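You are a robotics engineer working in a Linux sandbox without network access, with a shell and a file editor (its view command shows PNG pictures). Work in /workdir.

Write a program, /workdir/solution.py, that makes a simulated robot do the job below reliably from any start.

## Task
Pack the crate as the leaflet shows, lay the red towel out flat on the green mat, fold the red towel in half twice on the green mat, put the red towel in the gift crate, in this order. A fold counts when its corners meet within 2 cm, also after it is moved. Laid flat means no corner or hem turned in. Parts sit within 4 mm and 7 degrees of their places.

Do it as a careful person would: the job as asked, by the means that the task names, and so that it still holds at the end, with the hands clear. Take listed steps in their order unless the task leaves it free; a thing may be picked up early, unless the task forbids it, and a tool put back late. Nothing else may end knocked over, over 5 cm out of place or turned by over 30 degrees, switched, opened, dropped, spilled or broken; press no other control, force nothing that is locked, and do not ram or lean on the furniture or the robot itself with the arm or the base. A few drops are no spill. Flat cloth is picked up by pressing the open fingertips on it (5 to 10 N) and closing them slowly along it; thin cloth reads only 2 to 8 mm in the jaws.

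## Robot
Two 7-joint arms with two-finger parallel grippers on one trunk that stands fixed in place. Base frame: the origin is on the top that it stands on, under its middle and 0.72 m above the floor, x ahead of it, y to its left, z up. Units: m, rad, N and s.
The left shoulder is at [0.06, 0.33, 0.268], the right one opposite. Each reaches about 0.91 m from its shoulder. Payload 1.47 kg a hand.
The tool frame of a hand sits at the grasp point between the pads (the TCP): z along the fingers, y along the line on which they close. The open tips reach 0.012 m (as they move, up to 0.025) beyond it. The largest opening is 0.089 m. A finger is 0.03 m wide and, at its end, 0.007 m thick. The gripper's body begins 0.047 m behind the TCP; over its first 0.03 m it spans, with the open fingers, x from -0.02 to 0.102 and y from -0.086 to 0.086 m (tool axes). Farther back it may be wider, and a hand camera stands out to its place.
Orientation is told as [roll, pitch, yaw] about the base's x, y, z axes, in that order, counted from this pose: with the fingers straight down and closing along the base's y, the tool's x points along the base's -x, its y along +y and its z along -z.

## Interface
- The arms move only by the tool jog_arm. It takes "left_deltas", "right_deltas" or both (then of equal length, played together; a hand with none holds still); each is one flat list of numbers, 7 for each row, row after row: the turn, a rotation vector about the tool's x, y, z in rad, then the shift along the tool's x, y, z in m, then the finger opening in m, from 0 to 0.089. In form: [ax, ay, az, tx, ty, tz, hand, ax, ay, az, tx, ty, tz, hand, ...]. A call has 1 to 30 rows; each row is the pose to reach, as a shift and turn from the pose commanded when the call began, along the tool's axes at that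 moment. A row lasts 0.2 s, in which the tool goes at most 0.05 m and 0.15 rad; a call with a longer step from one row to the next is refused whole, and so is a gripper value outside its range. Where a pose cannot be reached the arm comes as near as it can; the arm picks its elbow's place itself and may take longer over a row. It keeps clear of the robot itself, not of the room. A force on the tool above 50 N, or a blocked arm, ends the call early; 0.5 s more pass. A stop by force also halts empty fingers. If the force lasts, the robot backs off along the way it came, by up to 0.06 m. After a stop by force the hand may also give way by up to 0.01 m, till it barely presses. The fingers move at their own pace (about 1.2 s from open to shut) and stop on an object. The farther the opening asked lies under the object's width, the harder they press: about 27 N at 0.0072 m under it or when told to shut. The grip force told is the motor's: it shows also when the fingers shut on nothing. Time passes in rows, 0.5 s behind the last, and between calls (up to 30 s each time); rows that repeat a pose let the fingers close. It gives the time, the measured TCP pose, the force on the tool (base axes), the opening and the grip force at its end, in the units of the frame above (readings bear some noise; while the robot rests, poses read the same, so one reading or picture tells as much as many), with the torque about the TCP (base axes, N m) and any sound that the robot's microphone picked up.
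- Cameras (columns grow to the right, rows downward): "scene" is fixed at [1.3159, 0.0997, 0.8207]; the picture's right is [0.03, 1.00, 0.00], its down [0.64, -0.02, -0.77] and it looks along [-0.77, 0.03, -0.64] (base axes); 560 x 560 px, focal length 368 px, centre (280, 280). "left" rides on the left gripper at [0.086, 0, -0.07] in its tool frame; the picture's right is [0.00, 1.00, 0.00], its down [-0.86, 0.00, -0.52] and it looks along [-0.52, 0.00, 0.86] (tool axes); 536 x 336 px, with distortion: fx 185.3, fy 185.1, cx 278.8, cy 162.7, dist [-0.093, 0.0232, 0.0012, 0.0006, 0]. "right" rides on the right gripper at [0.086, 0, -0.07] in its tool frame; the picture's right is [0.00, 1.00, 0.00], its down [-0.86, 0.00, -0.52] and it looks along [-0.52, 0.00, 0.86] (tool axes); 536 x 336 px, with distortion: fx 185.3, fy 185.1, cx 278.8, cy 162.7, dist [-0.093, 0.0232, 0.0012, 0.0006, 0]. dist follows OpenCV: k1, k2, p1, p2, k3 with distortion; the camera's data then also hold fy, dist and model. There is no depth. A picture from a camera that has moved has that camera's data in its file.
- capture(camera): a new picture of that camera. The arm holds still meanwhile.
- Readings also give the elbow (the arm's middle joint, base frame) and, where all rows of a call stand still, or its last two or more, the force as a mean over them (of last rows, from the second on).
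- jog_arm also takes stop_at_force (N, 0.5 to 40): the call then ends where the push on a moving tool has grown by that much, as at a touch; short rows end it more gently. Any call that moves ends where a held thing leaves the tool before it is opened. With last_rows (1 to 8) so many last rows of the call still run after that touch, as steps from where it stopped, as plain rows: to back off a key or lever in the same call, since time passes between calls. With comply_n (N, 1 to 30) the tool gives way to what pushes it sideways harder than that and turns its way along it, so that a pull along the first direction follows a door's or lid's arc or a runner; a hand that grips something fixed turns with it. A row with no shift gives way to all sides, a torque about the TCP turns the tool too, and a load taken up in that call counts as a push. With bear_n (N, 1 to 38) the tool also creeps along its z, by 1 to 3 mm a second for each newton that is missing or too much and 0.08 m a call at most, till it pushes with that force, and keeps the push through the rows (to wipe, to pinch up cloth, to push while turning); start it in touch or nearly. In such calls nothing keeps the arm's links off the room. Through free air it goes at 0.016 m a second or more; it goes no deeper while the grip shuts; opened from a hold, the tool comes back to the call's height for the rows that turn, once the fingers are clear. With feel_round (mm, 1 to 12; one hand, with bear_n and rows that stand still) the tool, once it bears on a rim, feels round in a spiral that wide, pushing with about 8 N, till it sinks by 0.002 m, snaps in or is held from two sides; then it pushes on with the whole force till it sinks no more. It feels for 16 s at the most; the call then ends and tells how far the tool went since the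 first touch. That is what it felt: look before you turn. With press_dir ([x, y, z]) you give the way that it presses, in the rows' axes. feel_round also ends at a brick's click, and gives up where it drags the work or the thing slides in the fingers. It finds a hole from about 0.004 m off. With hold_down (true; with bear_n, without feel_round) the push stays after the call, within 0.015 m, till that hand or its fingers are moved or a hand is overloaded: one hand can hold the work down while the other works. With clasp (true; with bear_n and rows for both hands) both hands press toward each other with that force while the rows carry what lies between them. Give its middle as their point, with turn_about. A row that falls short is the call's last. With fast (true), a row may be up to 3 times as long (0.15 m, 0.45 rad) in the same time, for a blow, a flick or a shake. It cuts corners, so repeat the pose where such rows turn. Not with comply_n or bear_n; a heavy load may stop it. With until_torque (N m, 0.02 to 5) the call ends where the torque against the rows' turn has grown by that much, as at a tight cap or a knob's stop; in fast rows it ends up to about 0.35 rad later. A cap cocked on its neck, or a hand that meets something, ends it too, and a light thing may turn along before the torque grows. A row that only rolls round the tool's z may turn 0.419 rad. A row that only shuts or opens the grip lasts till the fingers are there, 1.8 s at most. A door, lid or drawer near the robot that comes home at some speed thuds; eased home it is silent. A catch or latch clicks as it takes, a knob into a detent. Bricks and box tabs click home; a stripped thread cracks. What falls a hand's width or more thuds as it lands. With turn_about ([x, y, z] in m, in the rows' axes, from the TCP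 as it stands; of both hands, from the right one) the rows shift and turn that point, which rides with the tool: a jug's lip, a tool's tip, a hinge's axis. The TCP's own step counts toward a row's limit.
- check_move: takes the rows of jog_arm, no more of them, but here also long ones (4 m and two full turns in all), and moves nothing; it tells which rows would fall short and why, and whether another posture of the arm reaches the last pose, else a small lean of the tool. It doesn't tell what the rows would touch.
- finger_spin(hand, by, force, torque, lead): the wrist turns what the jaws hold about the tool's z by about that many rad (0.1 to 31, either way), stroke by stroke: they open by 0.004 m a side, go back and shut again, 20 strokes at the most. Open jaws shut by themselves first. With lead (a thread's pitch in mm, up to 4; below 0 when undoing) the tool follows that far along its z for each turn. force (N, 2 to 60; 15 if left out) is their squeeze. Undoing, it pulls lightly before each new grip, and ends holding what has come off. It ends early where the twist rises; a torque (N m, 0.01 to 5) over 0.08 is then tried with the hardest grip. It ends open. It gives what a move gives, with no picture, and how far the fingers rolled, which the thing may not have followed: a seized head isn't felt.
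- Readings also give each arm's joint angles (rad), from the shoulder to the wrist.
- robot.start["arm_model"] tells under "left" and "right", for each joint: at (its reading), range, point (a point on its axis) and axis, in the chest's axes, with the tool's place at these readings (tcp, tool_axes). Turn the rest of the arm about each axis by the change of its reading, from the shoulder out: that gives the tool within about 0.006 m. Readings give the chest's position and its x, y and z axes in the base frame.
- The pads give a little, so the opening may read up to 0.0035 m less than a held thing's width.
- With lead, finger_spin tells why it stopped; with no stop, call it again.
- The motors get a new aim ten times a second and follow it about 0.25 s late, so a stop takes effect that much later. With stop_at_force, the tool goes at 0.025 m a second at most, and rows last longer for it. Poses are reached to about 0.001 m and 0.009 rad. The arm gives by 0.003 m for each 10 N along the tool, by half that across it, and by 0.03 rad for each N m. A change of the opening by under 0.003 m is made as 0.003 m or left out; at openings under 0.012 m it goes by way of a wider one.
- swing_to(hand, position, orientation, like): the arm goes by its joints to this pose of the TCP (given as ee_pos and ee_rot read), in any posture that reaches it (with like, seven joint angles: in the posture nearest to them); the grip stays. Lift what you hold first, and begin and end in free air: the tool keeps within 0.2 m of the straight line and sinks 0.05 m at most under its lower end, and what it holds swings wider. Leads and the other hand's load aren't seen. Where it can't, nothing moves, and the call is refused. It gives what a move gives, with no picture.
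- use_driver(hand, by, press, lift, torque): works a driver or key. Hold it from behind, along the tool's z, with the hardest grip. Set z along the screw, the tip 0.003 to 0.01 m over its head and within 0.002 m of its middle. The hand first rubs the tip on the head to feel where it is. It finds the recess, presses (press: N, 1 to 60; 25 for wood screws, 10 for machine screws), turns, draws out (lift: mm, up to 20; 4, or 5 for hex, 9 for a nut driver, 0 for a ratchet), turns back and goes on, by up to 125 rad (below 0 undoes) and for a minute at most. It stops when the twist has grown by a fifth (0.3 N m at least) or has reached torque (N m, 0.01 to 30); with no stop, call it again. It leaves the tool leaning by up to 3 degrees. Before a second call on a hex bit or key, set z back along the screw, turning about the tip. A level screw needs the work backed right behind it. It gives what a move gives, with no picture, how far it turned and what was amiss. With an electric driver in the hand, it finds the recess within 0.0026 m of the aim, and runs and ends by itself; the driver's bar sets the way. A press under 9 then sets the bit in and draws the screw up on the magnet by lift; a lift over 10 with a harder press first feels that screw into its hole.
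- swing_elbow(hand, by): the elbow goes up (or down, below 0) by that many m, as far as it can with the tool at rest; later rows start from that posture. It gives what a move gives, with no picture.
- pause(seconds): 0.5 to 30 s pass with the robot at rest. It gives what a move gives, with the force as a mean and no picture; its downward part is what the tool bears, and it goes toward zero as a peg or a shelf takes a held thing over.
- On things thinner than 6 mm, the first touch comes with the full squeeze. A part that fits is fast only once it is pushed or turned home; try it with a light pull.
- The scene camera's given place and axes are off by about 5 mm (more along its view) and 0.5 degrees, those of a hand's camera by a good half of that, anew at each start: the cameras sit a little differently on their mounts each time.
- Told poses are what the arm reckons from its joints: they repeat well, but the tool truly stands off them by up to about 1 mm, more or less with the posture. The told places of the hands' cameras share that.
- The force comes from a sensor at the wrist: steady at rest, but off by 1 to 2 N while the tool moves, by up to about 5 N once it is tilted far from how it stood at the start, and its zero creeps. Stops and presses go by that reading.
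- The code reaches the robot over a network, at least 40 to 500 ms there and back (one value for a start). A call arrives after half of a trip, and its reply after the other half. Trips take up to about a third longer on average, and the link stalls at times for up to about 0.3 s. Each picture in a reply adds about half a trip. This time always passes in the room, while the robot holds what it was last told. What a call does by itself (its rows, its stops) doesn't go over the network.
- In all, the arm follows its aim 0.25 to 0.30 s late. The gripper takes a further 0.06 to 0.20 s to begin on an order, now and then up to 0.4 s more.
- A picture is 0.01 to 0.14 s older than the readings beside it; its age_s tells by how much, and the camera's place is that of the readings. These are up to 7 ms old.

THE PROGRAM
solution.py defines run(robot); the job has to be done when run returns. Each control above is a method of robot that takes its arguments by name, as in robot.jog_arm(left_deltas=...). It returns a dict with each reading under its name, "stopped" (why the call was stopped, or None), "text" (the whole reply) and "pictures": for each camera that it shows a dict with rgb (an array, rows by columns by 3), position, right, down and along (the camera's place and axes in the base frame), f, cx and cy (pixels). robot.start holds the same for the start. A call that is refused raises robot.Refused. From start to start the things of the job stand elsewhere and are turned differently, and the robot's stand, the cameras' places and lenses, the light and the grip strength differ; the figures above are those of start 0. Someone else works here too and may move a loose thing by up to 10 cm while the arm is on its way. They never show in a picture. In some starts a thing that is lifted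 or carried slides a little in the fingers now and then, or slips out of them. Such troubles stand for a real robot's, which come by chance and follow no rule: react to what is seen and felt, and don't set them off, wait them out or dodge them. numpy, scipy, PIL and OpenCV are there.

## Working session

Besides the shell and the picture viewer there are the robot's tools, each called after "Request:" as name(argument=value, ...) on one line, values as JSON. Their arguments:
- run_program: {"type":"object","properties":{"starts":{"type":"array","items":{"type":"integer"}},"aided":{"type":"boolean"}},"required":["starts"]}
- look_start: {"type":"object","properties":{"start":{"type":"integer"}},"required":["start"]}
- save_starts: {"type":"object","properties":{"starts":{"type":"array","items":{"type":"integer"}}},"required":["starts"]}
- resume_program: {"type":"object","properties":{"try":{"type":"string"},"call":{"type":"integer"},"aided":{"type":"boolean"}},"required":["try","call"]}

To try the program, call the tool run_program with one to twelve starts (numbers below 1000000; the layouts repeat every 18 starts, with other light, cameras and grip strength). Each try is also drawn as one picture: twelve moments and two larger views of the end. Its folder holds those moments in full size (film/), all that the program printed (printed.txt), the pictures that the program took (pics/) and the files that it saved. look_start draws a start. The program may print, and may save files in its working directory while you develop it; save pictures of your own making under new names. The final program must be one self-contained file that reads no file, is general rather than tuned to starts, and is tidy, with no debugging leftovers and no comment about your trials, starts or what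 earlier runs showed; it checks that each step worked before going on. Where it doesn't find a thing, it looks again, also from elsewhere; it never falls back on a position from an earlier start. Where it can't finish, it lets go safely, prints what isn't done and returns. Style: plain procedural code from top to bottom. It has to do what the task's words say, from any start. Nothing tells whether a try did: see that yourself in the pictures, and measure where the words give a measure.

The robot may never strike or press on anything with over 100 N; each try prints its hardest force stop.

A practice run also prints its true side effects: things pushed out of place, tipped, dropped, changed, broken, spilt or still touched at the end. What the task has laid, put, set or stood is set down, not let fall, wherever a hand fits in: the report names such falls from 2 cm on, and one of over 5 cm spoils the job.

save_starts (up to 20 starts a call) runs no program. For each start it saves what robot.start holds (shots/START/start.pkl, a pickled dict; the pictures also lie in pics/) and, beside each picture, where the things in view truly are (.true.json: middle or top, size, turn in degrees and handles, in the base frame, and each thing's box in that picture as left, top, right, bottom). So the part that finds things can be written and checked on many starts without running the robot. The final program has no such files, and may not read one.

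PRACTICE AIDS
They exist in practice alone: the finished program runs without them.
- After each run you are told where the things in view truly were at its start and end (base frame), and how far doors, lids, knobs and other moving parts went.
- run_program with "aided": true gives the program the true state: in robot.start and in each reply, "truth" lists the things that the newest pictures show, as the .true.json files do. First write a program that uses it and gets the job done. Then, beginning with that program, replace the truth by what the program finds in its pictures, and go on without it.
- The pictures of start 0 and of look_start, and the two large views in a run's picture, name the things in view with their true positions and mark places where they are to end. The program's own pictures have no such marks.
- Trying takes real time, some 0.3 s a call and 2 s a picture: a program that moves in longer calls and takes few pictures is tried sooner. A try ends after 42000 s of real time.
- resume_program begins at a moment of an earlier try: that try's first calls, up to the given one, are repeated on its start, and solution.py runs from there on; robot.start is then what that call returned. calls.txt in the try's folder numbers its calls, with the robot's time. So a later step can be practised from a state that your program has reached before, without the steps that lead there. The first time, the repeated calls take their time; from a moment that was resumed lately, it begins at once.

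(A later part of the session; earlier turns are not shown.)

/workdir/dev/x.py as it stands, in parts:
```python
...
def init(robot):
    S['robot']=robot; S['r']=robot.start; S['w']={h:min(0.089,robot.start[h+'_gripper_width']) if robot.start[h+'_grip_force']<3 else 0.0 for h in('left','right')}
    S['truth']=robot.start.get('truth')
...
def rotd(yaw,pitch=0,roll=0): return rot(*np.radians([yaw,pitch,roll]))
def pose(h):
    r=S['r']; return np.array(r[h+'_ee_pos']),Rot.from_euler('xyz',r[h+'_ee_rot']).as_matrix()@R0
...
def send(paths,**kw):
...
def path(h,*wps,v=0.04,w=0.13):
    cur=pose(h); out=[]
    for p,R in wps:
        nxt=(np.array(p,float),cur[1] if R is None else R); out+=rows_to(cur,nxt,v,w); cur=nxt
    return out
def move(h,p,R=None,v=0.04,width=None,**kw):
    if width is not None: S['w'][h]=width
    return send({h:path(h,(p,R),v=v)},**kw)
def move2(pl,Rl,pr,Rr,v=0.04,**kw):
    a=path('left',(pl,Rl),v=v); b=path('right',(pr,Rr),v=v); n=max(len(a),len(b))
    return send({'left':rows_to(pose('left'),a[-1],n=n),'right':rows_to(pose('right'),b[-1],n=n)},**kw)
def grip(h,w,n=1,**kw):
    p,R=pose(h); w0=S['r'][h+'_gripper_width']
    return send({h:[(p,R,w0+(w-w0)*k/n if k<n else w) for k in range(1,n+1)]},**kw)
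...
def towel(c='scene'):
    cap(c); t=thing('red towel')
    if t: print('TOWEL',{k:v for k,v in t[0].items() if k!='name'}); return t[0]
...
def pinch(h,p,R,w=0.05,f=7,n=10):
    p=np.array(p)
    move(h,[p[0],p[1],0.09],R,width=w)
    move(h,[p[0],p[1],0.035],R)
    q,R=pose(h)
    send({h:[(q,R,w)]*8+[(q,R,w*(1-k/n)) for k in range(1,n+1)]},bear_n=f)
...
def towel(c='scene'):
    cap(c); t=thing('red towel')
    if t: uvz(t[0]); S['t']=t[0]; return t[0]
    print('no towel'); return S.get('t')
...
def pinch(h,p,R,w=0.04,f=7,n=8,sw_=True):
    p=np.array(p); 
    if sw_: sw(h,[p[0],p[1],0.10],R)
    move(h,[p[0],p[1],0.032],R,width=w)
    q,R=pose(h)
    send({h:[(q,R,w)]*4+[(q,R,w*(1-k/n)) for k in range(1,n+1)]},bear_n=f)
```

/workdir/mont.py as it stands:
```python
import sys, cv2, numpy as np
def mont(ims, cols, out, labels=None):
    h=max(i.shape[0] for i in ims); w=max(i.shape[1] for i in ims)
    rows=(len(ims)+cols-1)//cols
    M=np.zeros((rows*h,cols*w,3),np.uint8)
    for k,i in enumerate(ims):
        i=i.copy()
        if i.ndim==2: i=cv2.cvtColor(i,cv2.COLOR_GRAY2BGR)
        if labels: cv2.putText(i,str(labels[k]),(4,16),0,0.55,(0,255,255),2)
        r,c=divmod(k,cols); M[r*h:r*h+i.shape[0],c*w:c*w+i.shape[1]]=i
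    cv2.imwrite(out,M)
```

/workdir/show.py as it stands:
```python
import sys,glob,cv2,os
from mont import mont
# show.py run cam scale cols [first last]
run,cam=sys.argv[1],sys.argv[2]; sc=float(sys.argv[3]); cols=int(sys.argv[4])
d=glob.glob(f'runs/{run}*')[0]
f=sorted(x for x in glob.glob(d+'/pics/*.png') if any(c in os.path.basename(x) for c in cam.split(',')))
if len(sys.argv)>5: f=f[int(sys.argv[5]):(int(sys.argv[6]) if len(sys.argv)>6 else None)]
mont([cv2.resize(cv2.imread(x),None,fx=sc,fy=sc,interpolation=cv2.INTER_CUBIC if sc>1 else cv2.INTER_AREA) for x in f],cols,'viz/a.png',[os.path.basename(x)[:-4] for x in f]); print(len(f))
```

View /workdir/viz/a.png

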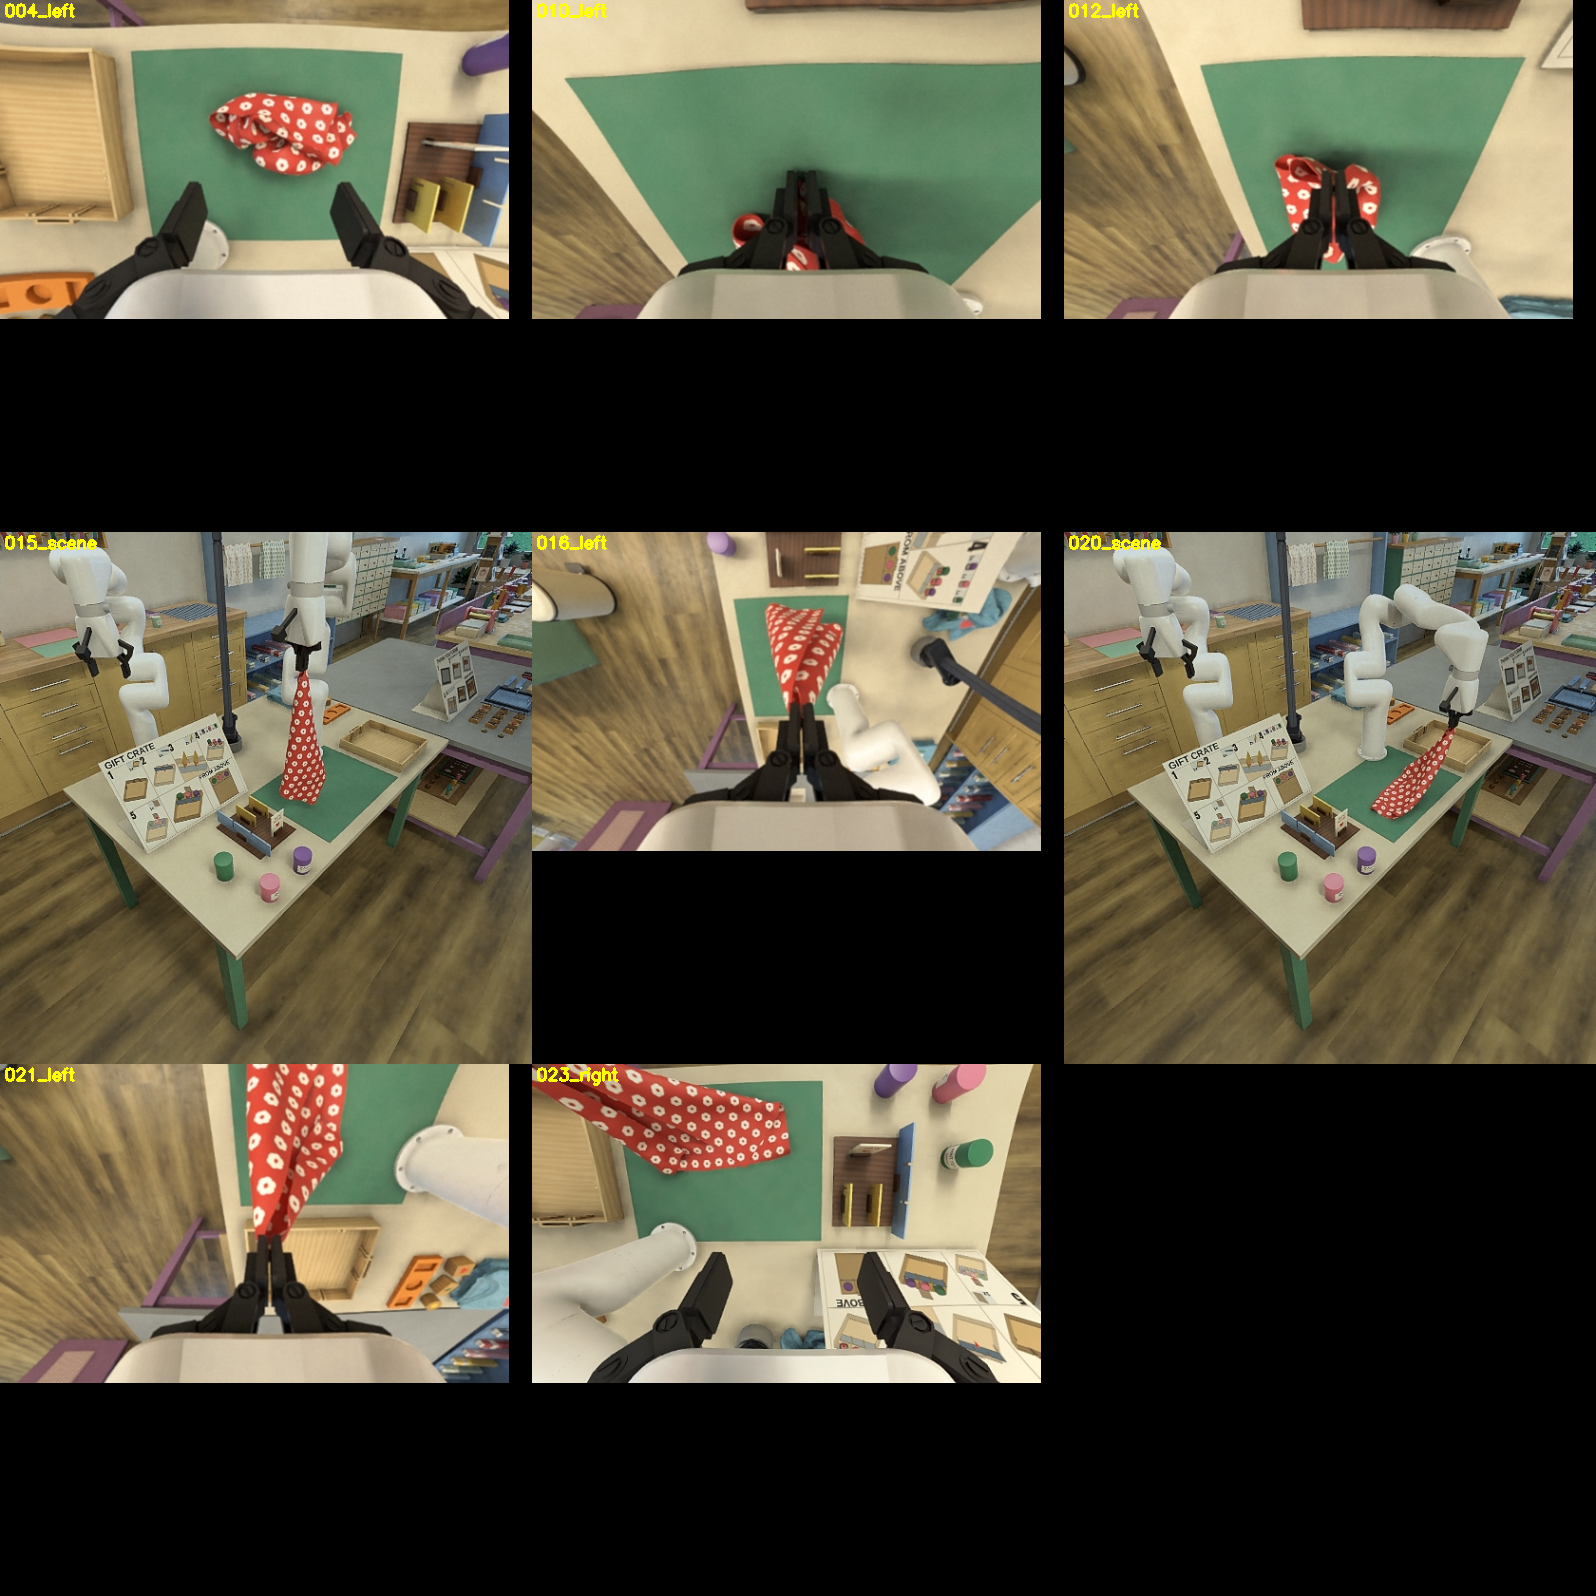

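```bash
cd /workdir && cat > solution.py <<'E'
import sys; sys.path.insert(0,'/workdir')
from dev.x import *
def run(robot):
    init(robot); S['w']['left']=0
    move('left',M(0.19,0.13,0.25),v=0.02)
    t=towel('right'); k=np.array(t['own_corners'][1])
    pinch('right',k+0.012*U,rotd(-45),w=0.03); cap('right')
    p,R=pose('right')
    move('right',p+[0,0,0.08]); towel('right')
    move2(M(0.19,0.13,0.3),None,M(-0.17,-0.08,0.3),None); towel('scene'); cap('left'); cap('right')
    move2(M(0.205,0.14,0.3),None,M(-0.18,-0.09,0.3),None,v=0.01); towel('scene'); cap('left'); cap('right')
E
```

```text
(no output)
```

Request:
resume_program(try="008_start0", call=18, aided=true)

```text
start 0: the program crashed; ended at 42 s after 3 calls; force stops 0; side effects: gc towel is still touched; picture: runs/009_start0/film.png
truly, at the start (base frame, m): long divider middle [0.544, 0.057, 0.031], turned -135.0 degrees; short divider middle [0.47, 0.067, 0.031], turned -135.0 degrees; short divider middle [0.428, 0.11, 0.031], turned -135.0 degrees; greeting board middle [0.527, 0.166, 0.049], turned 135.0 degrees; tea tin middle [0.68, 0.007, 0.035], turned -120.0 degrees; candle tin middle [0.754, 0.131, 0.031], turned 161.0 degrees; cocoa tin middle [0.668, 0.228, 0.033], turned 122.0 degrees; red towel middle [0.336, 0.376, 0.029], its own corners [[0.353, 0.35, 0.004], [0.265, 0.429, 0.004], [0.355, 0.317, 0.061], [0.426, 0.28, 0.004]], 21% lying open; green mat top [0.29, 0.368, 0.003], turned 135.0 degrees; gift crate top [0.064, 0.686, 0.005], turned 135.0 degrees; gift crate leaflet middle [0.383, -0.143, 0.133], turned 133.0 degrees
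truly, at the end (base frame, m): long divider middle [0.544, 0.057, 0.031], turned -135.0 degrees; short divider middle [0.47, 0.067, 0.031], turned -135.0 degrees; short divider middle [0.428, 0.11, 0.031], turned -135.0 degrees; greeting board middle [0.527, 0.166, 0.049], turned 135.0 degrees; tea tin middle [0.68, 0.007, 0.035], turned -120.0 degrees; candle tin middle [0.754, 0.131, 0.031], turned 161.0 degrees; cocoa tin middle [0.668, 0.228, 0.033], turned 122.0 degrees; red towel middle [0.303, 0.483, 0.056], its own corners [[0.24, 0.475, 0.008], [0.402, 0.303, 0.004], [0.313, 0.359, 0.005], [0.255, 0.587, 0.239]], 42% lying open; green mat top [0.29, 0.368, 0.003], turned 135.0 degrees; gift crate top [0.064, 0.686, 0.005], turned 135.0 degrees; gift crate middle [0.032, 0.654, 0.021], turned 135.0 degrees; gift crate leaflet middle [0.383, -0.143, 0.133], turned 133.0 degrees
t=40.9 (4.1) left p=[0.248, 0.5941, 0.2527] rot=[-0.002, 0.004, 2.332] F=[0.2, -0.1, 0.0] w=0.0021 g=27.3 q=[-0.075, -0.714, -0.702, 2.428, -0.449, 1.319, -1.337] 
corners uvz [[0.111, 0.04, 0.005], [-0.125, 0.033, 0.001], [-0.023, 0.01, 0.002], [0.18, 0.13, 0.236]] 0.42 top 0.239
posture [ 1.0914  1.2727  0.      0.3989 -0.0001  1.465  -1.2648] 0.0023
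Traceback (most recent call last):
  File "solution.py", line 7, in run
    pinch('right',k+0.012*U,rotd(-45),w=0.03); cap('right')
    ~~~~~^^^^^^^^^^^^^^^^^^^^^^^^^^^^^^^^^^^^
  File "/workdir/dev/x.py", line 98, in pinch
    if sw_: sw(h,[p[0],p[1],0.10],R)
            ~~^^^^^^^^^^^^^^^^^^^^^^
  File "/workdir/dev/x.py", line 86, in sw
    swing(h,p,R,q)
    ~~~~~^^^^^^^^^
  File "/workdir/dev/x.py", line 55, in swing
    r=S['robot'].swing_to(hand=h,position=[float(x) for x in p],orientation=[float(x) for x in Rot.from_matrix(R@R0).as_euler('xyz')],**kw); S['r']=r
Refused: it found no way there; nothing moved
```

```bash
cd /workdir && cat > solution.py <<'E'
import sys; sys.path.insert(0,'/workdir')
from dev.x import *
def run(robot):
    init(robot); S['w']['left']=0
    sw('right',[0.3,-0.3,0.45],rotd(170))
    move('left',M(-0.19,-0.13,0.51)); towel()
    move('left',M(-0.19,-0.13,0.47),v=0.02)
    move('left',M(0.17,0.11,0.22),v=0.025)
    sw('right',M(-0.17,-0.1,0.25),rotd(225,20))
    t=towel('right'); k=np.array(t['own_corners'][1])
    d=pose('left')[0]-k; d[2]=0; d/=np.linalg.norm(d)
    pinch('right',k+0.012*d,rotd(np.degrees(np.arctan2(d[1],d[0]))+180),w=0.03); cap('right')
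    p,R=pose('right')
    move('right',p+[0,0,0.08]); towel('right')
    move2(M(0.17,0.11,0.3),None,M(-0.17,-0.09,0.3),None); towel('scene'); cap('left'); cap('right')
    move2(M(0.2,0.13,0.3),None,M(-0.18,-0.10,0.3),None,v=0.01); towel('scene'); cap('left'); cap('right')
E
```

```text
(no output)
```

Request:
resume_program(try="008_start0", call=18, aided=true)

```text
start 0: the program ran to its end; ended at 80 s after 21 calls; force stops 0; side effects: gc towel is still touched; picture: runs/010_start0/film.png
truly, at the start (base frame, m): long divider middle [0.544, 0.057, 0.031], turned -135.0 degrees; short divider middle [0.47, 0.067, 0.031], turned -135.0 degrees; short divider middle [0.428, 0.11, 0.031], turned -135.0 degrees; greeting board middle [0.527, 0.166, 0.049], turned 135.0 degrees; tea tin middle [0.68, 0.007, 0.035], turned -120.0 degrees; candle tin middle [0.754, 0.131, 0.031], turned 161.0 degrees; cocoa tin middle [0.668, 0.228, 0.033], turned 122.0 degrees; red towel middle [0.336, 0.376, 0.029], its own corners [[0.353, 0.35, 0.004], [0.265, 0.429, 0.004], [0.355, 0.317, 0.061], [0.426, 0.28, 0.004]], 21% lying open; green mat top [0.29, 0.368, 0.003], turned 135.0 degrees; gift crate top [0.064, 0.686, 0.005], turned 135.0 degrees; gift crate leaflet middle [0.383, -0.143, 0.133], turned 133.0 degrees
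truly, at the end (base frame, m): long divider middle [0.544, 0.057, 0.031], turned -135.0 degrees; short divider middle [0.47, 0.067, 0.031], turned -135.0 degrees; short divider middle [0.428, 0.11, 0.031], turned -135.0 degrees; greeting board middle [0.527, 0.166, 0.049], turned 135.0 degrees; tea tin middle [0.68, 0.007, 0.035], turned -120.0 degrees; candle tin middle [0.754, 0.131, 0.031], turned 161.0 degrees; cocoa tin middle [0.668, 0.228, 0.033], turned 122.0 degrees; red towel middle [0.268, 0.514, 0.081], its own corners [[0.21, 0.539, 0.027], [0.323, 0.353, 0.004], [0.24, 0.408, 0.005], [0.247, 0.595, 0.289]], 33% lying open; green mat top [0.29, 0.368, 0.003], turned 135.0 degrees; gift crate top [0.064, 0.686, 0.005], turned 135.0 degrees; gift crate middle [0.032, 0.654, 0.021], turned 135.0 degrees; gift crate leaflet middle [0.383, -0.143, 0.133], turned 133.0 degrees
128], [-0.199, -0.131, 0.497]] 0.15 top 0.5
t=48.2 (4.9) left p=[0.3327, 0.1417, 0.4724] rot=[-0.002, 0.002, 2.332] F=[-0.1, 0.0, -0.1] w=0.0021 g=26.9 q=[0.15, -0.401, 0.307, 1.695, 0.122, 1.826, -0.344] 
t=53.3 (15.7) left p=[0.2488, 0.5663, 0.2224] rot=[-0.002, 0.004, 2.33] F=[0.2, -0.3, -0.1] w=0.0021 g=27.1 q=[-0.087, -0.768, -0.677, 2.559, -0.471, 1.26, -1.269] 
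posture [ 1.0976  0.1215 -0.0004  1.9347 -0.1533  0.7578  0.4058] 0.0
swing t=55.8 right p=[0.3393, 0.1775, 0.2525] rot=[0.0, 0.349, -2.36] q=[0.965, 0.124, 0.138, 1.934, -0.18, 0.759, 0.428] None
corners uvz [[0.056, -0.004, 0.026], [-0.136, -0.042, 0.001], [-0.046, -0.074, 0.001], [0.159, 0.111, 0.206]] 0.38 top 0.209
posture [ 1.1051  0.7582  0.      1.3168 -0.0001  1.0666 -0.788 ] 0.0
swing t=58.9 right p=[0.3531, 0.2537, 0.0996] rot=[0.002, 0.002, -1.248] q=[1.082, 0.757, 0.033, 1.319, -0.028, 1.063, -0.773] None
t=60.8 (7.4) right p=[0.3529, 0.2532, 0.0323] rot=[0.0, 0.0, -1.25] F=[0.2, 0.1, 0.2] w=0.0299 g=0.0 q=[1.077, 0.855, 0.04, 1.354, -0.037, 0.934, -0.768] 
t=69.4 (35.0) right p=[0.3532, 0.2543, 0.0288] rot=[0.002, -0.002, -1.248] F=[-0.8, 0.0, 6.8] w=0.0007 g=1.5 q=[1.077, 0.864, 0.042, 1.347, -0.042, 0.93, -0.764] 
t=71.5 (5.4) right p=[0.353, 0.2524, 0.0911] rot=[-0.002, -0.005, -1.248] F=[0.1, -0.1, 0.0] w=0.0005 g=0.1 q=[1.068, 0.77, 0.054, 1.323, -0.045, 1.054, -0.764] ['stopped in row 3 (right hand): the held thing left the tool; the commanded pose is now the measured one']
corners uvz [[0.056, -0.004, 0.026], [-0.135, -0.042, 0.001], [-0.047, -0.072, 0.001], [0.159, 0.111, 0.206]] 0.39 top 0.209
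t=74.2 (6.6) left p=[0.2473, 0.5658, 0.303] rot=[-0.002, 0.002, 2.33] F=[-0.1, 0.0, -0.4] w=0.0021 g=26.9 q=[-0.073, -0.778, -0.581, 2.353, -0.394, 1.484, -1.286] 
t=74.2 (6.6) right p=[0.3467, 0.1834, 0.3022] rot=[-0.002, -0.005, -1.248] F=[0.4, 0.0, -0.4] w=0.0005 g=0.0 q=[1.0, 0.407, 0.086, 1.295, -0.037, 1.447, -0.812] 
corners uvz [[0.15, 0.045, 0.024], [-0.066, -0.002, 0.001], [0.031, -0.025, 0.002], [0.161, 0.11, 0.287]] 0.33 top 0.29
t=77.7 (4.4) left p=[0.2402, 0.6019, 0.3026] rot=[-0.002, 0.004, 2.33] F=[0.1, -0.2, 0.0] w=0.0021 g=26.6 q=[-0.065, -0.721, -0.67, 2.29, -0.422, 1.463, -1.365] 
t=77.7 (4.4) right p=[0.3466, 0.1702, 0.3036] rot=[-0.002, -0.005, -1.248] F=[0.3, 0.2, -0.1] w=0.0005 g=0.0 q=[0.988, 0.358, 0.084, 1.361, -0.033, 1.428, -0.824] 
corners uvz [[0.177, 0.064, 0.024], [-0.034, 0.013, 0.001], [0.064, -0.007, 0.002], [0.191, 0.13, 0.286]] 0.33 top 0.289
```

```bash
cd /workdir && python3 show.py 010 right 1.3 2 0 4
```

```text
4
```

View /workdir/viz/a.png

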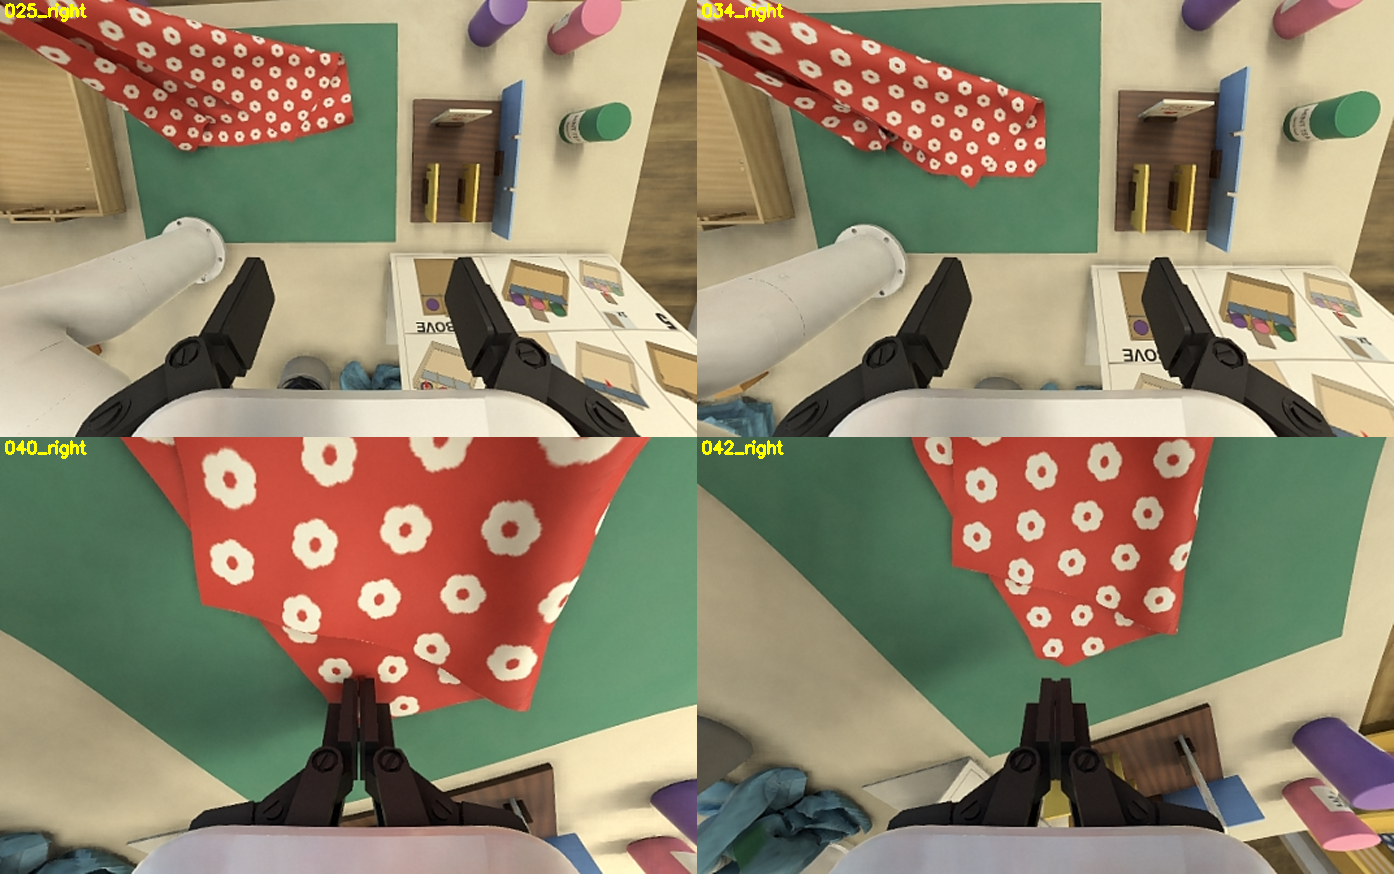

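```bash
cd /workdir && cat runs/010_start0/calls.txt | tr '\n' ';' | cut -c300-; cat > solution.py <<'E'
import sys; sys.path.insert(0,'/workdir')
from dev.x import *
def run(robot):
    init(robot); S['w']['left']=0
    t=towel('right'); k=np.array(t['own_corners'][1])
    d=pose('left')[0]-k; d[2]=0; d/=np.linalg.norm(d)
    R=rotd(np.degrees(np.arctan2(d[1],d[0]))+180); p=k+0.022*d; w=0.05
    sw('right',[p[0],p[1],0.10],R)
    move('right',[p[0],p[1],0.03],R,width=w)
    q,R=pose('right')
    send({'right':[(q,R,w)]*4},bear_n=7,hold_down=True); cap('right')
    for a,b in((0.05,0.035),(0.035,0.02),(0.02,0.0)):
        q,R=pose('right')
        send({'right':[(q,R,a+(b-a)*k/4) for k in range(1,5)]},bear_n=7,hold_down=True); cap('right')
    p,R=pose('right')
    move('right',p+[0,0,0.05]); towel('right')
E
```

```text
8 39.4 s capture;19 42.6 s swing_to;20 46.1 s jog_arm;21 46.5 s capture;22 48.2 s jog_arm;23 53.3 s jog_arm;24 55.8 s swing_to;25 56.2 s capture;26 58.9 s swing_to;27 60.8 s jog_arm;28 69.4 s jog_arm;29 69.8 s capture;30 71.5 s jog_arm;31 71.9 s capture;32 74.2 s jog_arm;33 74.6 s capture;34 75.2 s capture;35 75.8 s capture;36 77.7 s jog_arm;37 78.1 s capture;38 78.7 s capture;39 79.3 s capture;
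```

Request:
resume_program(try="010_start0", call=24, aided=true)

```text
start 0: the program ran to its end; ended at 75 s after 13 calls; force stops 0; side effects: gc towel is still touched; picture: runs/011_start0/film.png
truly, at the start (base frame, m): long divider middle [0.544, 0.057, 0.031], turned -135.0 degrees; short divider middle [0.47, 0.067, 0.031], turned -135.0 degrees; short divider middle [0.428, 0.11, 0.031], turned -135.0 degrees; greeting board middle [0.527, 0.166, 0.049], turned 135.0 degrees; tea tin middle [0.68, 0.007, 0.035], turned -120.0 degrees; candle tin middle [0.754, 0.131, 0.031], turned 161.0 degrees; cocoa tin middle [0.668, 0.228, 0.033], turned 122.0 degrees; red towel middle [0.336, 0.376, 0.029], its own corners [[0.353, 0.35, 0.004], [0.265, 0.429, 0.004], [0.355, 0.317, 0.061], [0.426, 0.28, 0.004]], 21% lying open; green mat top [0.29, 0.368, 0.003], turned 135.0 degrees; gift crate top [0.064, 0.686, 0.005], turned 135.0 degrees; gift crate leaflet middle [0.383, -0.143, 0.133], turned 133.0 degrees
truly, at the end (base frame, m): long divider middle [0.544, 0.057, 0.031], turned -135.0 degrees; short divider middle [0.47, 0.067, 0.031], turned -135.0 degrees; short divider middle [0.428, 0.11, 0.031], turned -135.0 degrees; greeting board middle [0.527, 0.166, 0.049], turned 135.0 degrees; tea tin middle [0.68, 0.007, 0.035], turned -120.0 degrees; candle tin middle [0.754, 0.131, 0.031], turned 161.0 degrees; cocoa tin middle [0.668, 0.228, 0.033], turned 122.0 degrees; red towel middle [0.298, 0.422, 0.049], its own corners [[0.249, 0.405, 0.027], [0.358, 0.243, 0.004], [0.282, 0.287, 0.005], [0.256, 0.559, 0.209]], 39% lying open; green mat top [0.29, 0.368, 0.003], turned 135.0 degrees; gift crate top [0.064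, 0.686, 0.005], turned 135.0 degrees; gift crate middle [0.032, 0.654, 0.021], turned 135.0 degrees; gift crate leaflet middle [0.383, -0.143, 0.133], turned 133.0 degrees
corners uvz [[0.056, -0.004, 0.026], [-0.136, -0.042, 0.001], [-0.046, -0.074, 0.001], [0.159, 0.111, 0.206]] 0.38 top 0.209
posture [ 1.1159  0.7877  0.      1.2662 -0.0001  1.0877 -0.7776] 0.0
swing t=58.9 right p=[0.35, 0.2633, 0.0998] rot=[0.0, 0.004, -1.246] q=[1.094, 0.787, 0.03, 1.269, -0.021, 1.084, -0.77] None
t=60.5 (5.4) right p=[0.3498, 0.2622, 0.0296] rot=[-0.001, -0.003, -1.248] F=[0.5, -0.4, -0.3] w=0.0499 g=0.1 q=[1.093, 0.888, 0.035, 1.3, -0.035, 0.958, -0.759] 
t=62.2 (6.6) right p=[0.3508, 0.2625, 0.0268] rot=[-0.001, -0.002, -1.246] F=[-1.4, -4.2, 7.4] w=0.0508 g=2.0 q=[1.089, 0.895, 0.037, 1.299, -0.035, 0.951, -0.763] 
t=65.6 (10.7) right p=[0.3505, 0.2639, 0.0286] rot=[0.001, -0.002, -1.246] F=[-0.3, -0.8, 7.2] w=0.0352 g=2.6 q=[1.093, 0.894, 0.037, 1.295, -0.038, 0.955, -0.759] 
t=68.2 (7.8) right p=[0.3503, 0.2638, 0.0298] rot=[0.003, 0.002, -1.253] F=[1.0, -0.2, 1.4] w=0.0239 g=0.0 q=[1.093, 0.888, 0.037, 1.302, -0.037, 0.948, -0.752] ['stopped in row 4 (right hand): the held thing left the tool; the commanded pose is now the measured one']
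t=71.8 (11.8) right p=[0.3499, 0.2658, 0.0284] rot=[0.005, 0.007, -1.251] F=[-1.3, -1.6, 6.8] w=0.0 g=20.5 q=[1.091, 0.892, 0.04, 1.3, -0.037, 0.941, -0.754] 
t=73.8 (5.6) right p=[0.3504, 0.2645, 0.0747] rot=[0.005, 0.005, -1.251] F=[0.5, 0.2, 0.2] w=0.0 g=20.5 q=[1.084, 0.82, 0.047, 1.288, -0.04, 1.028, -0.752] 
corners uvz [[0.055, -0.003, 0.024], [-0.136, -0.04, 0.001], [-0.052, -0.063, 0.002], [0.159, 0.111, 0.206]] 0.39 top 0.209
```

```bash
cd /workdir && python3 show.py 011 right 1.0 3 1
```

```text
5
```

View /workdir/viz/a.png

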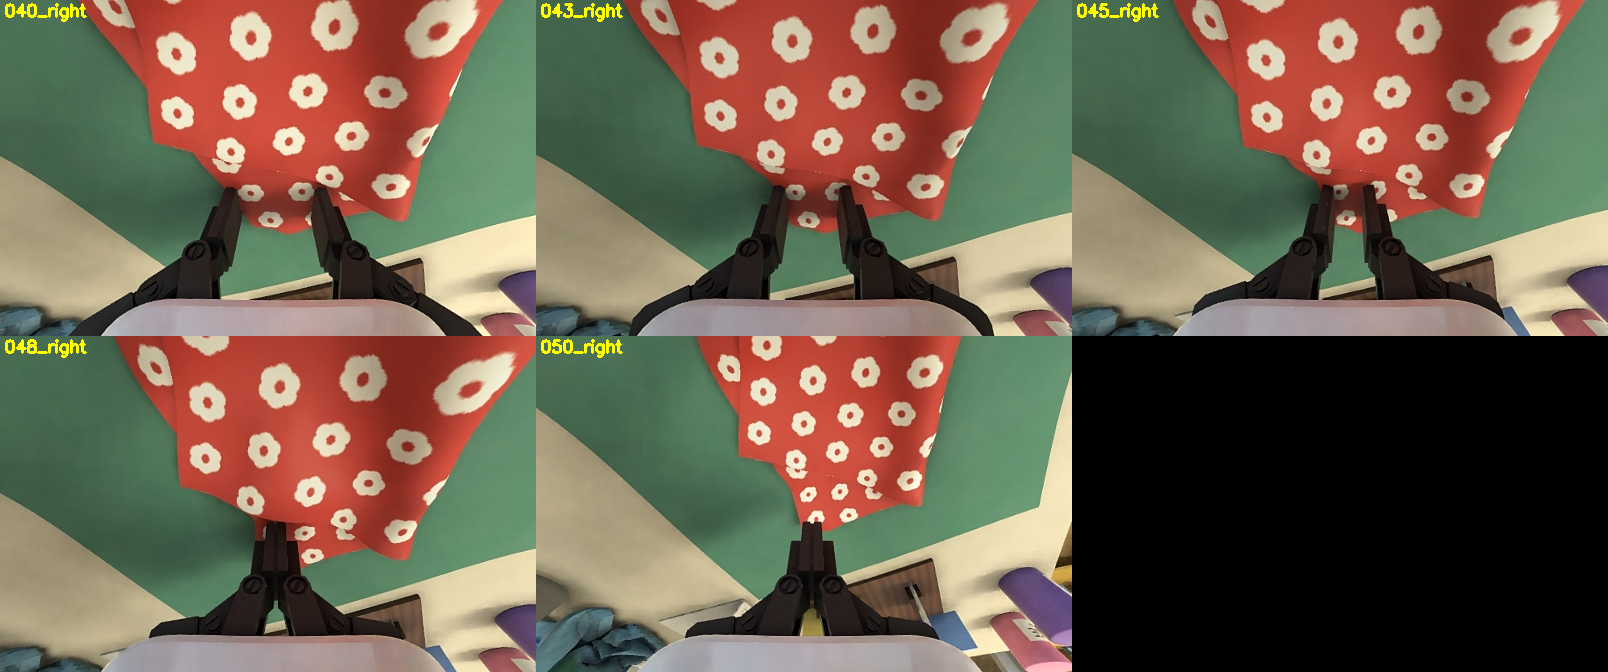

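```bash
cd /workdir && cat > solution.py <<'E'
import sys; sys.path.insert(0,'/workdir')
from dev.x import *
def run(robot):
    init(robot); S['w']['left']=0
    first=True
    for inset,w,dy,f,n in [(0.022,0.05,0,7,10),(0.03,0.07,0,7,14),(0.015,0.06,90,7,12),(0.03,0.05,90,7,10),(0.025,0.05,45,10,10),(0.022,0.05,0,4,10)]:
        t=towel('right'); k=np.array(t['own_corners'][1])
        d=pose('left')[0]-k; d[2]=0; d/=np.linalg.norm(d)
        R=rotd(np.degrees(np.arctan2(d[1],d[0]))+180-dy); p=k+inset*d
        print('=== TRY',inset,w,dy,f,n)
        if first: sw('right',[p[0],p[1],0.10],R); first=False
        move('right',[p[0],p[1],0.06],R,width=w)
        move('right',[p[0],p[1],0.028],R,width=w)
        q,R=pose('right')
        send({'right':[(q,R,w)]*4+[(q,R,w*(1-k/n)) for k in range(1,n+1)]},bear_n=f)
        p,R=pose('right')
        move('right',p+[0,0,0.05]); towel('right')
        move('right',p+[0,0,0.004]); grip('right',0.05); move('right',p+[0,0,0.07])
E
```

```text
(no output)
```

Request:
resume_program(try="010_start0", call=24, aided=true)

```text
start 0: the program ran to its end; ended at 187 s after 55 calls; force stops 0; side effects: gc towel is still touched; picture: runs/012_start0/film.png
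truly, at the start (base frame, m): long divider middle [0.544, 0.057, 0.031], turned -135.0 degrees; short divider middle [0.47, 0.067, 0.031], turned -135.0 degrees; short divider middle [0.428, 0.11, 0.031], turned -135.0 degrees; greeting board middle [0.527, 0.166, 0.049], turned 135.0 degrees; tea tin middle [0.68, 0.007, 0.035], turned -120.0 degrees; candle tin middle [0.754, 0.131, 0.031], turned 161.0 degrees; cocoa tin middle [0.668, 0.228, 0.033], turned 122.0 degrees; red towel middle [0.336, 0.376, 0.029], its own corners [[0.353, 0.35, 0.004], [0.265, 0.429, 0.004], [0.355, 0.317, 0.061], [0.426, 0.28, 0.004]], 21% lying open; green mat top [0.29, 0.368, 0.003], turned 135.0 degrees; gift crate top [0.064, 0.686, 0.005], turned 135.0 degrees; gift crate leaflet middle [0.383, -0.143, 0.133], turned 133.0 degrees
truly, at the end (base frame, m): long divider middle [0.544, 0.057, 0.031], turned -135.0 degrees; short divider middle [0.47, 0.067, 0.031], turned -135.0 degrees; short divider middle [0.428, 0.11, 0.031], turned -135.0 degrees; greeting board middle [0.527, 0.166, 0.049], turned 135.0 degrees; tea tin middle [0.68, 0.007, 0.035], turned -120.0 degrees; candle tin middle [0.754, 0.131, 0.031], turned 161.0 degrees; cocoa tin middle [0.668, 0.228, 0.033], turned 122.0 degrees; red towel middle [0.29, 0.421, 0.049], its own corners [[0.246, 0.406, 0.026], [0.32, 0.239, 0.004], [0.265, 0.292, 0.008], [0.256, 0.559, 0.209]], 37% lying open; green mat top [0.29, 0.368, 0.003], turned 135.0 degrees; gift crate top [0.064, 0.686, 0.005], turned 135.0 degrees; gift crate middle [0.032, 0.654, 0.021], turned 135.0 degrees; gift crate leaflet middle [0.383, -0.143, 0.133], turned 133.0 degrees
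144.0 (3.7) right p=[0.3442, 0.2811, 0.028] rot=[0.005, 0.0, -2.028] F=[-0.2, -0.4, -0.5] w=0.0497 g=0.4 q=[1.14, 0.949, -0.003, 1.197, -0.003, 0.997, 0.024] 
t=154.6 (44.9) right p=[0.3442, 0.285, 0.0295] rot=[0.0, 0.009, -2.03] F=[-2.0, -0.7, 10.5] w=0.0053 g=5.9 q=[1.138, 0.953, 0.002, 1.189, -0.002, 0.991, 0.028] 
t=156.5 (6.8) right p=[0.3445, 0.2819, 0.0721] rot=[0.002, 0.002, -2.03] F=[0.2, 0.3, 0.1] w=0.0023 g=26.9 q=[1.133, 0.885, 0.005, 1.18, -0.005, 1.075, 0.028] 
corners uvz [[0.057, -0.003, 0.022], [-0.107, -0.044, 0.043], [-0.071, -0.064, 0.051], [0.159, 0.111, 0.206]] 0.36 top 0.209
t=159.2 (7.7) right p=[0.3443, 0.2851, 0.0346] rot=[0.002, 0.002, -2.03] F=[0.5, 0.1, 0.3] w=0.0023 g=27.2 q=[1.134, 0.951, 0.007, 1.173, -0.009, 1.016, 0.031] 
t=161.1 (5.7) right p=[0.3443, 0.2851, 0.0345] rot=[0.002, 0.002, -2.03] F=[0.6, 0.1, 0.2] w=0.0499 g=0.1 q=[1.134, 0.951, 0.007, 1.173, -0.009, 1.016, 0.031] 
t=162.5 (3.9) right p=[0.3444, 0.2849, 0.0986] rot=[0.002, 0.002, -2.03] F=[0.4, 0.4, 0.1] w=0.0499 g=0.1 q=[1.129, 0.867, 0.014, 1.133, -0.014, 1.14, 0.033] 
corners uvz [[0.056, -0.002, 0.02], [-0.113, -0.049, 0.001], [-0.057, -0.063, 0.002], [0.159, 0.111, 0.206]] 0.38 top 0.209
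=== TRY 0.022 0.05 0 4 10
t=165.2 (5.4) right p=[0.3285, 0.2749, 0.0602] rot=[0.003, 0.002, -1.298] F=[0.6, 0.4, -0.1] w=0.0499 g=0.0 q=[1.049, 0.85, 0.155, 1.288, -0.141, 1.011, -0.616] 
t=166.5 (3.6) right p=[0.3296, 0.2737, 0.0285] rot=[-0.004, -0.002, -1.311] F=[0.4, 0.2, 0.0] w=0.0499 g=0.0 q=[1.047, 0.902, 0.152, 1.288, -0.143, 0.965, -0.606] 
t=177.1 (33.5) right p=[0.3293, 0.275, 0.03] rot=[0.0, 0.0, -1.306] F=[-0.5, 0.0, 4.5] w=0.006 g=4.2 q=[1.047, 0.901, 0.155, 1.288, -0.148, 0.963, -0.607] 
t=179.8 (9.2) right p=[0.3295, 0.2733, 0.0777] rot=[-0.002, -0.005, -1.305] F=[0.3, 0.4, 0.1] w=0.0023 g=27.2 q=[1.042, 0.831, 0.166, 1.267, -0.141, 1.059, -0.613] 
corners uvz [[0.057, -0.004, 0.024], [-0.115, -0.049, 0.084], [-0.058, -0.065, 0.051], [0.159, 0.111, 0.206]] 0.33 top 0.209
t=181.8 (5.3) right p=[0.3322, 0.2754, 0.0393] rot=[0.002, -0.005, -1.307] F=[1.0, -4.3, 9.3] w=0.0028 g=26.8 q=[1.044, 0.895, 0.159, 1.269, -0.155, 0.991, -0.604] 
t=185.1 (10.8) right p=[0.3326, 0.2746, 0.0405] rot=[0.002, -0.007, -1.307] F=[0.5, 0.3, 0.1] w=0.0497 g=0.0 q=[1.042, 0.894, 0.161, 1.271, -0.155, 0.995, -0.606] 
t=186.5 (3.2) right p=[0.3257, 0.2753, 0.0922] rot=[-0.005, -0.002, -1.307] F=[0.3, 0.0, -0.4] w=0.0497 g=0.0 q=[1.04, 0.813, 0.178, 1.255, -0.141, 1.091, -0.604]
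```

```bash
cd /workdir && awk '/TRY/{print;n=0} /^t=/{n++; if(n==3||n==4) print} /corners/{print}' runs/012_start0/printed.txt | sed 's/ rot=[^]]*]//; s/ q=[^]]*]//' | cut -c1-200; python3 - <<'E'
import cv2,glob
from mont import mont
f=sorted(glob.glob('runs/012_start0/pics/*right.png'))[-11::2]
mont([cv2.imread(x) for x in f],3,'viz/a.png')
E
```

```text
corners uvz [[0.056, -0.004, 0.026], [-0.136, -0.042, 0.001], [-0.046, -0.074, 0.001], [0.159, 0.111, 0.206]] 0.38 top 0.209
=== TRY 0.022 0.05 0 7 10
t=67.4 (20.9) right p=[0.3489, 0.265, 0.0285] F=[-2.1, -1.2, 6.9] w=0.0 g=21.2 
t=68.8 (4.9) right p=[0.3501, 0.2632, 0.0724] F=[0.3, -0.1, 0.2] w=0.0 g=22.0 ['stopped in row 2 (right hand): the held thing left the tool; the commanded pose is now the measured one']
corners uvz [[0.055, -0.003, 0.023], [-0.136, -0.038, 0.001], [-0.049, -0.066, 0.001], [0.159, 0.111, 0.206]] 0.39 top 0.209
corners uvz [[0.055, -0.003, 0.023], [-0.136, -0.038, 0.001], [-0.049, -0.066, 0.001], [0.159, 0.111, 0.206]] 0.39 top 0.209
=== TRY 0.03 0.07 0 7 14
t=91.1 (44.4) right p=[0.3526, 0.2759, 0.0289] F=[2.7, 1.6, 7.0] w=0.0032 g=6.7 
t=92.5 (4.8) right p=[0.3496, 0.2737, 0.0712] F=[0.5, 0.6, 0.0] w=0.0032 g=6.4 
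corners uvz [[0.054, -0.004, 0.019], [-0.148, -0.032, 0.046], [-0.054, -0.065, 0.038], [0.159, 0.111, 0.206]] 0.34 top 0.209
corners uvz [[0.054, -0.001, 0.017], [-0.144, -0.035, 0.001], [-0.047, -0.066, 0.001], [0.159, 0.111, 0.206]] 0.37 top 0.209
=== TRY 0.015 0.06 90 7 12
t=111.9 (26.7) right p=[0.3618, 0.2611, 0.0294] F=[-1.0, 2.6, 7.6] w=0.0131 g=26.8 
t=114.5 (10.8) right p=[0.3621, 0.2564, 0.0705] F=[0.2, 0.4, 0.4] w=0.012 g=27.0 
corners uvz [[0.056, -0.005, 0.022], [-0.132, -0.03, 0.045], [-0.054, -0.076, 0.01], [0.159, 0.111, 0.206]] 0.36 top 0.209
corners uvz [[0.055, -0.003, 0.019], [-0.144, -0.034, 0.001], [-0.042, -0.076, 0.001], [0.159, 0.111, 0.206]] 0.37 top 0.209
=== TRY 0.03 0.05 90 7 10
t=132.7 (38.7) right p=[0.3591, 0.2705, 0.0295] F=[1.2, -1.3, 7.1] w=0.0053 g=4.0 
t=134.7 (7.3) right p=[0.358, 0.2697, 0.0738] F=[0.4, 0.4, 0.0] w=0.0023 g=26.7 
corners uvz [[0.055, -0.003, 0.021], [-0.112, -0.032, 0.035], [-0.063, -0.074, 0.012], [0.159, 0.111, 0.206]] 0.36 top 0.209
corners uvz [[0.055, -0.001, 0.02], [-0.122, -0.033, 0.001], [-0.048, -0.069, 0.001], [0.159, 0.111, 0.206]] 0.38 top 0.209
=== TRY 0.025 0.05 45 10 10
t=154.6 (44.9) right p=[0.3442, 0.285, 0.0295] F=[-2.0, -0.7, 10.5] w=0.0053 g=5.9 
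t=156.5 (6.8) right p=[0.3445, 0.2819, 0.0721] F=[0.2, 0.3, 0.1] w=0.0023 g=26.9 
corners uvz [[0.057, -0.003, 0.022], [-0.107, -0.044, 0.043], [-0.071, -0.064, 0.051], [0.159, 0.111, 0.206]] 0.36 top 0.209
corners uvz [[0.056, -0.002, 0.02], [-0.113, -0.049, 0.001], [-0.057, -0.063, 0.002], [0.159, 0.111, 0.206]] 0.38 top 0.209
=== TRY 0.022 0.05 0 4 10
t=177.1 (33.5) right p=[0.3293, 0.275, 0.03] F=[-0.5, 0.0, 4.5] w=0.006 g=4.2 
t=179.8 (9.2) right p=[0.3295, 0.2733, 0.0777] F=[0.3, 0.4, 0.1] w=0.0023 g=27.2 
corners uvz [[0.057, -0.004, 0.024], [-0.115, -0.049, 0.084], [-0.058, -0.065, 0.051], [0.159, 0.111, 0.206]] 0.33 top 0.209
```

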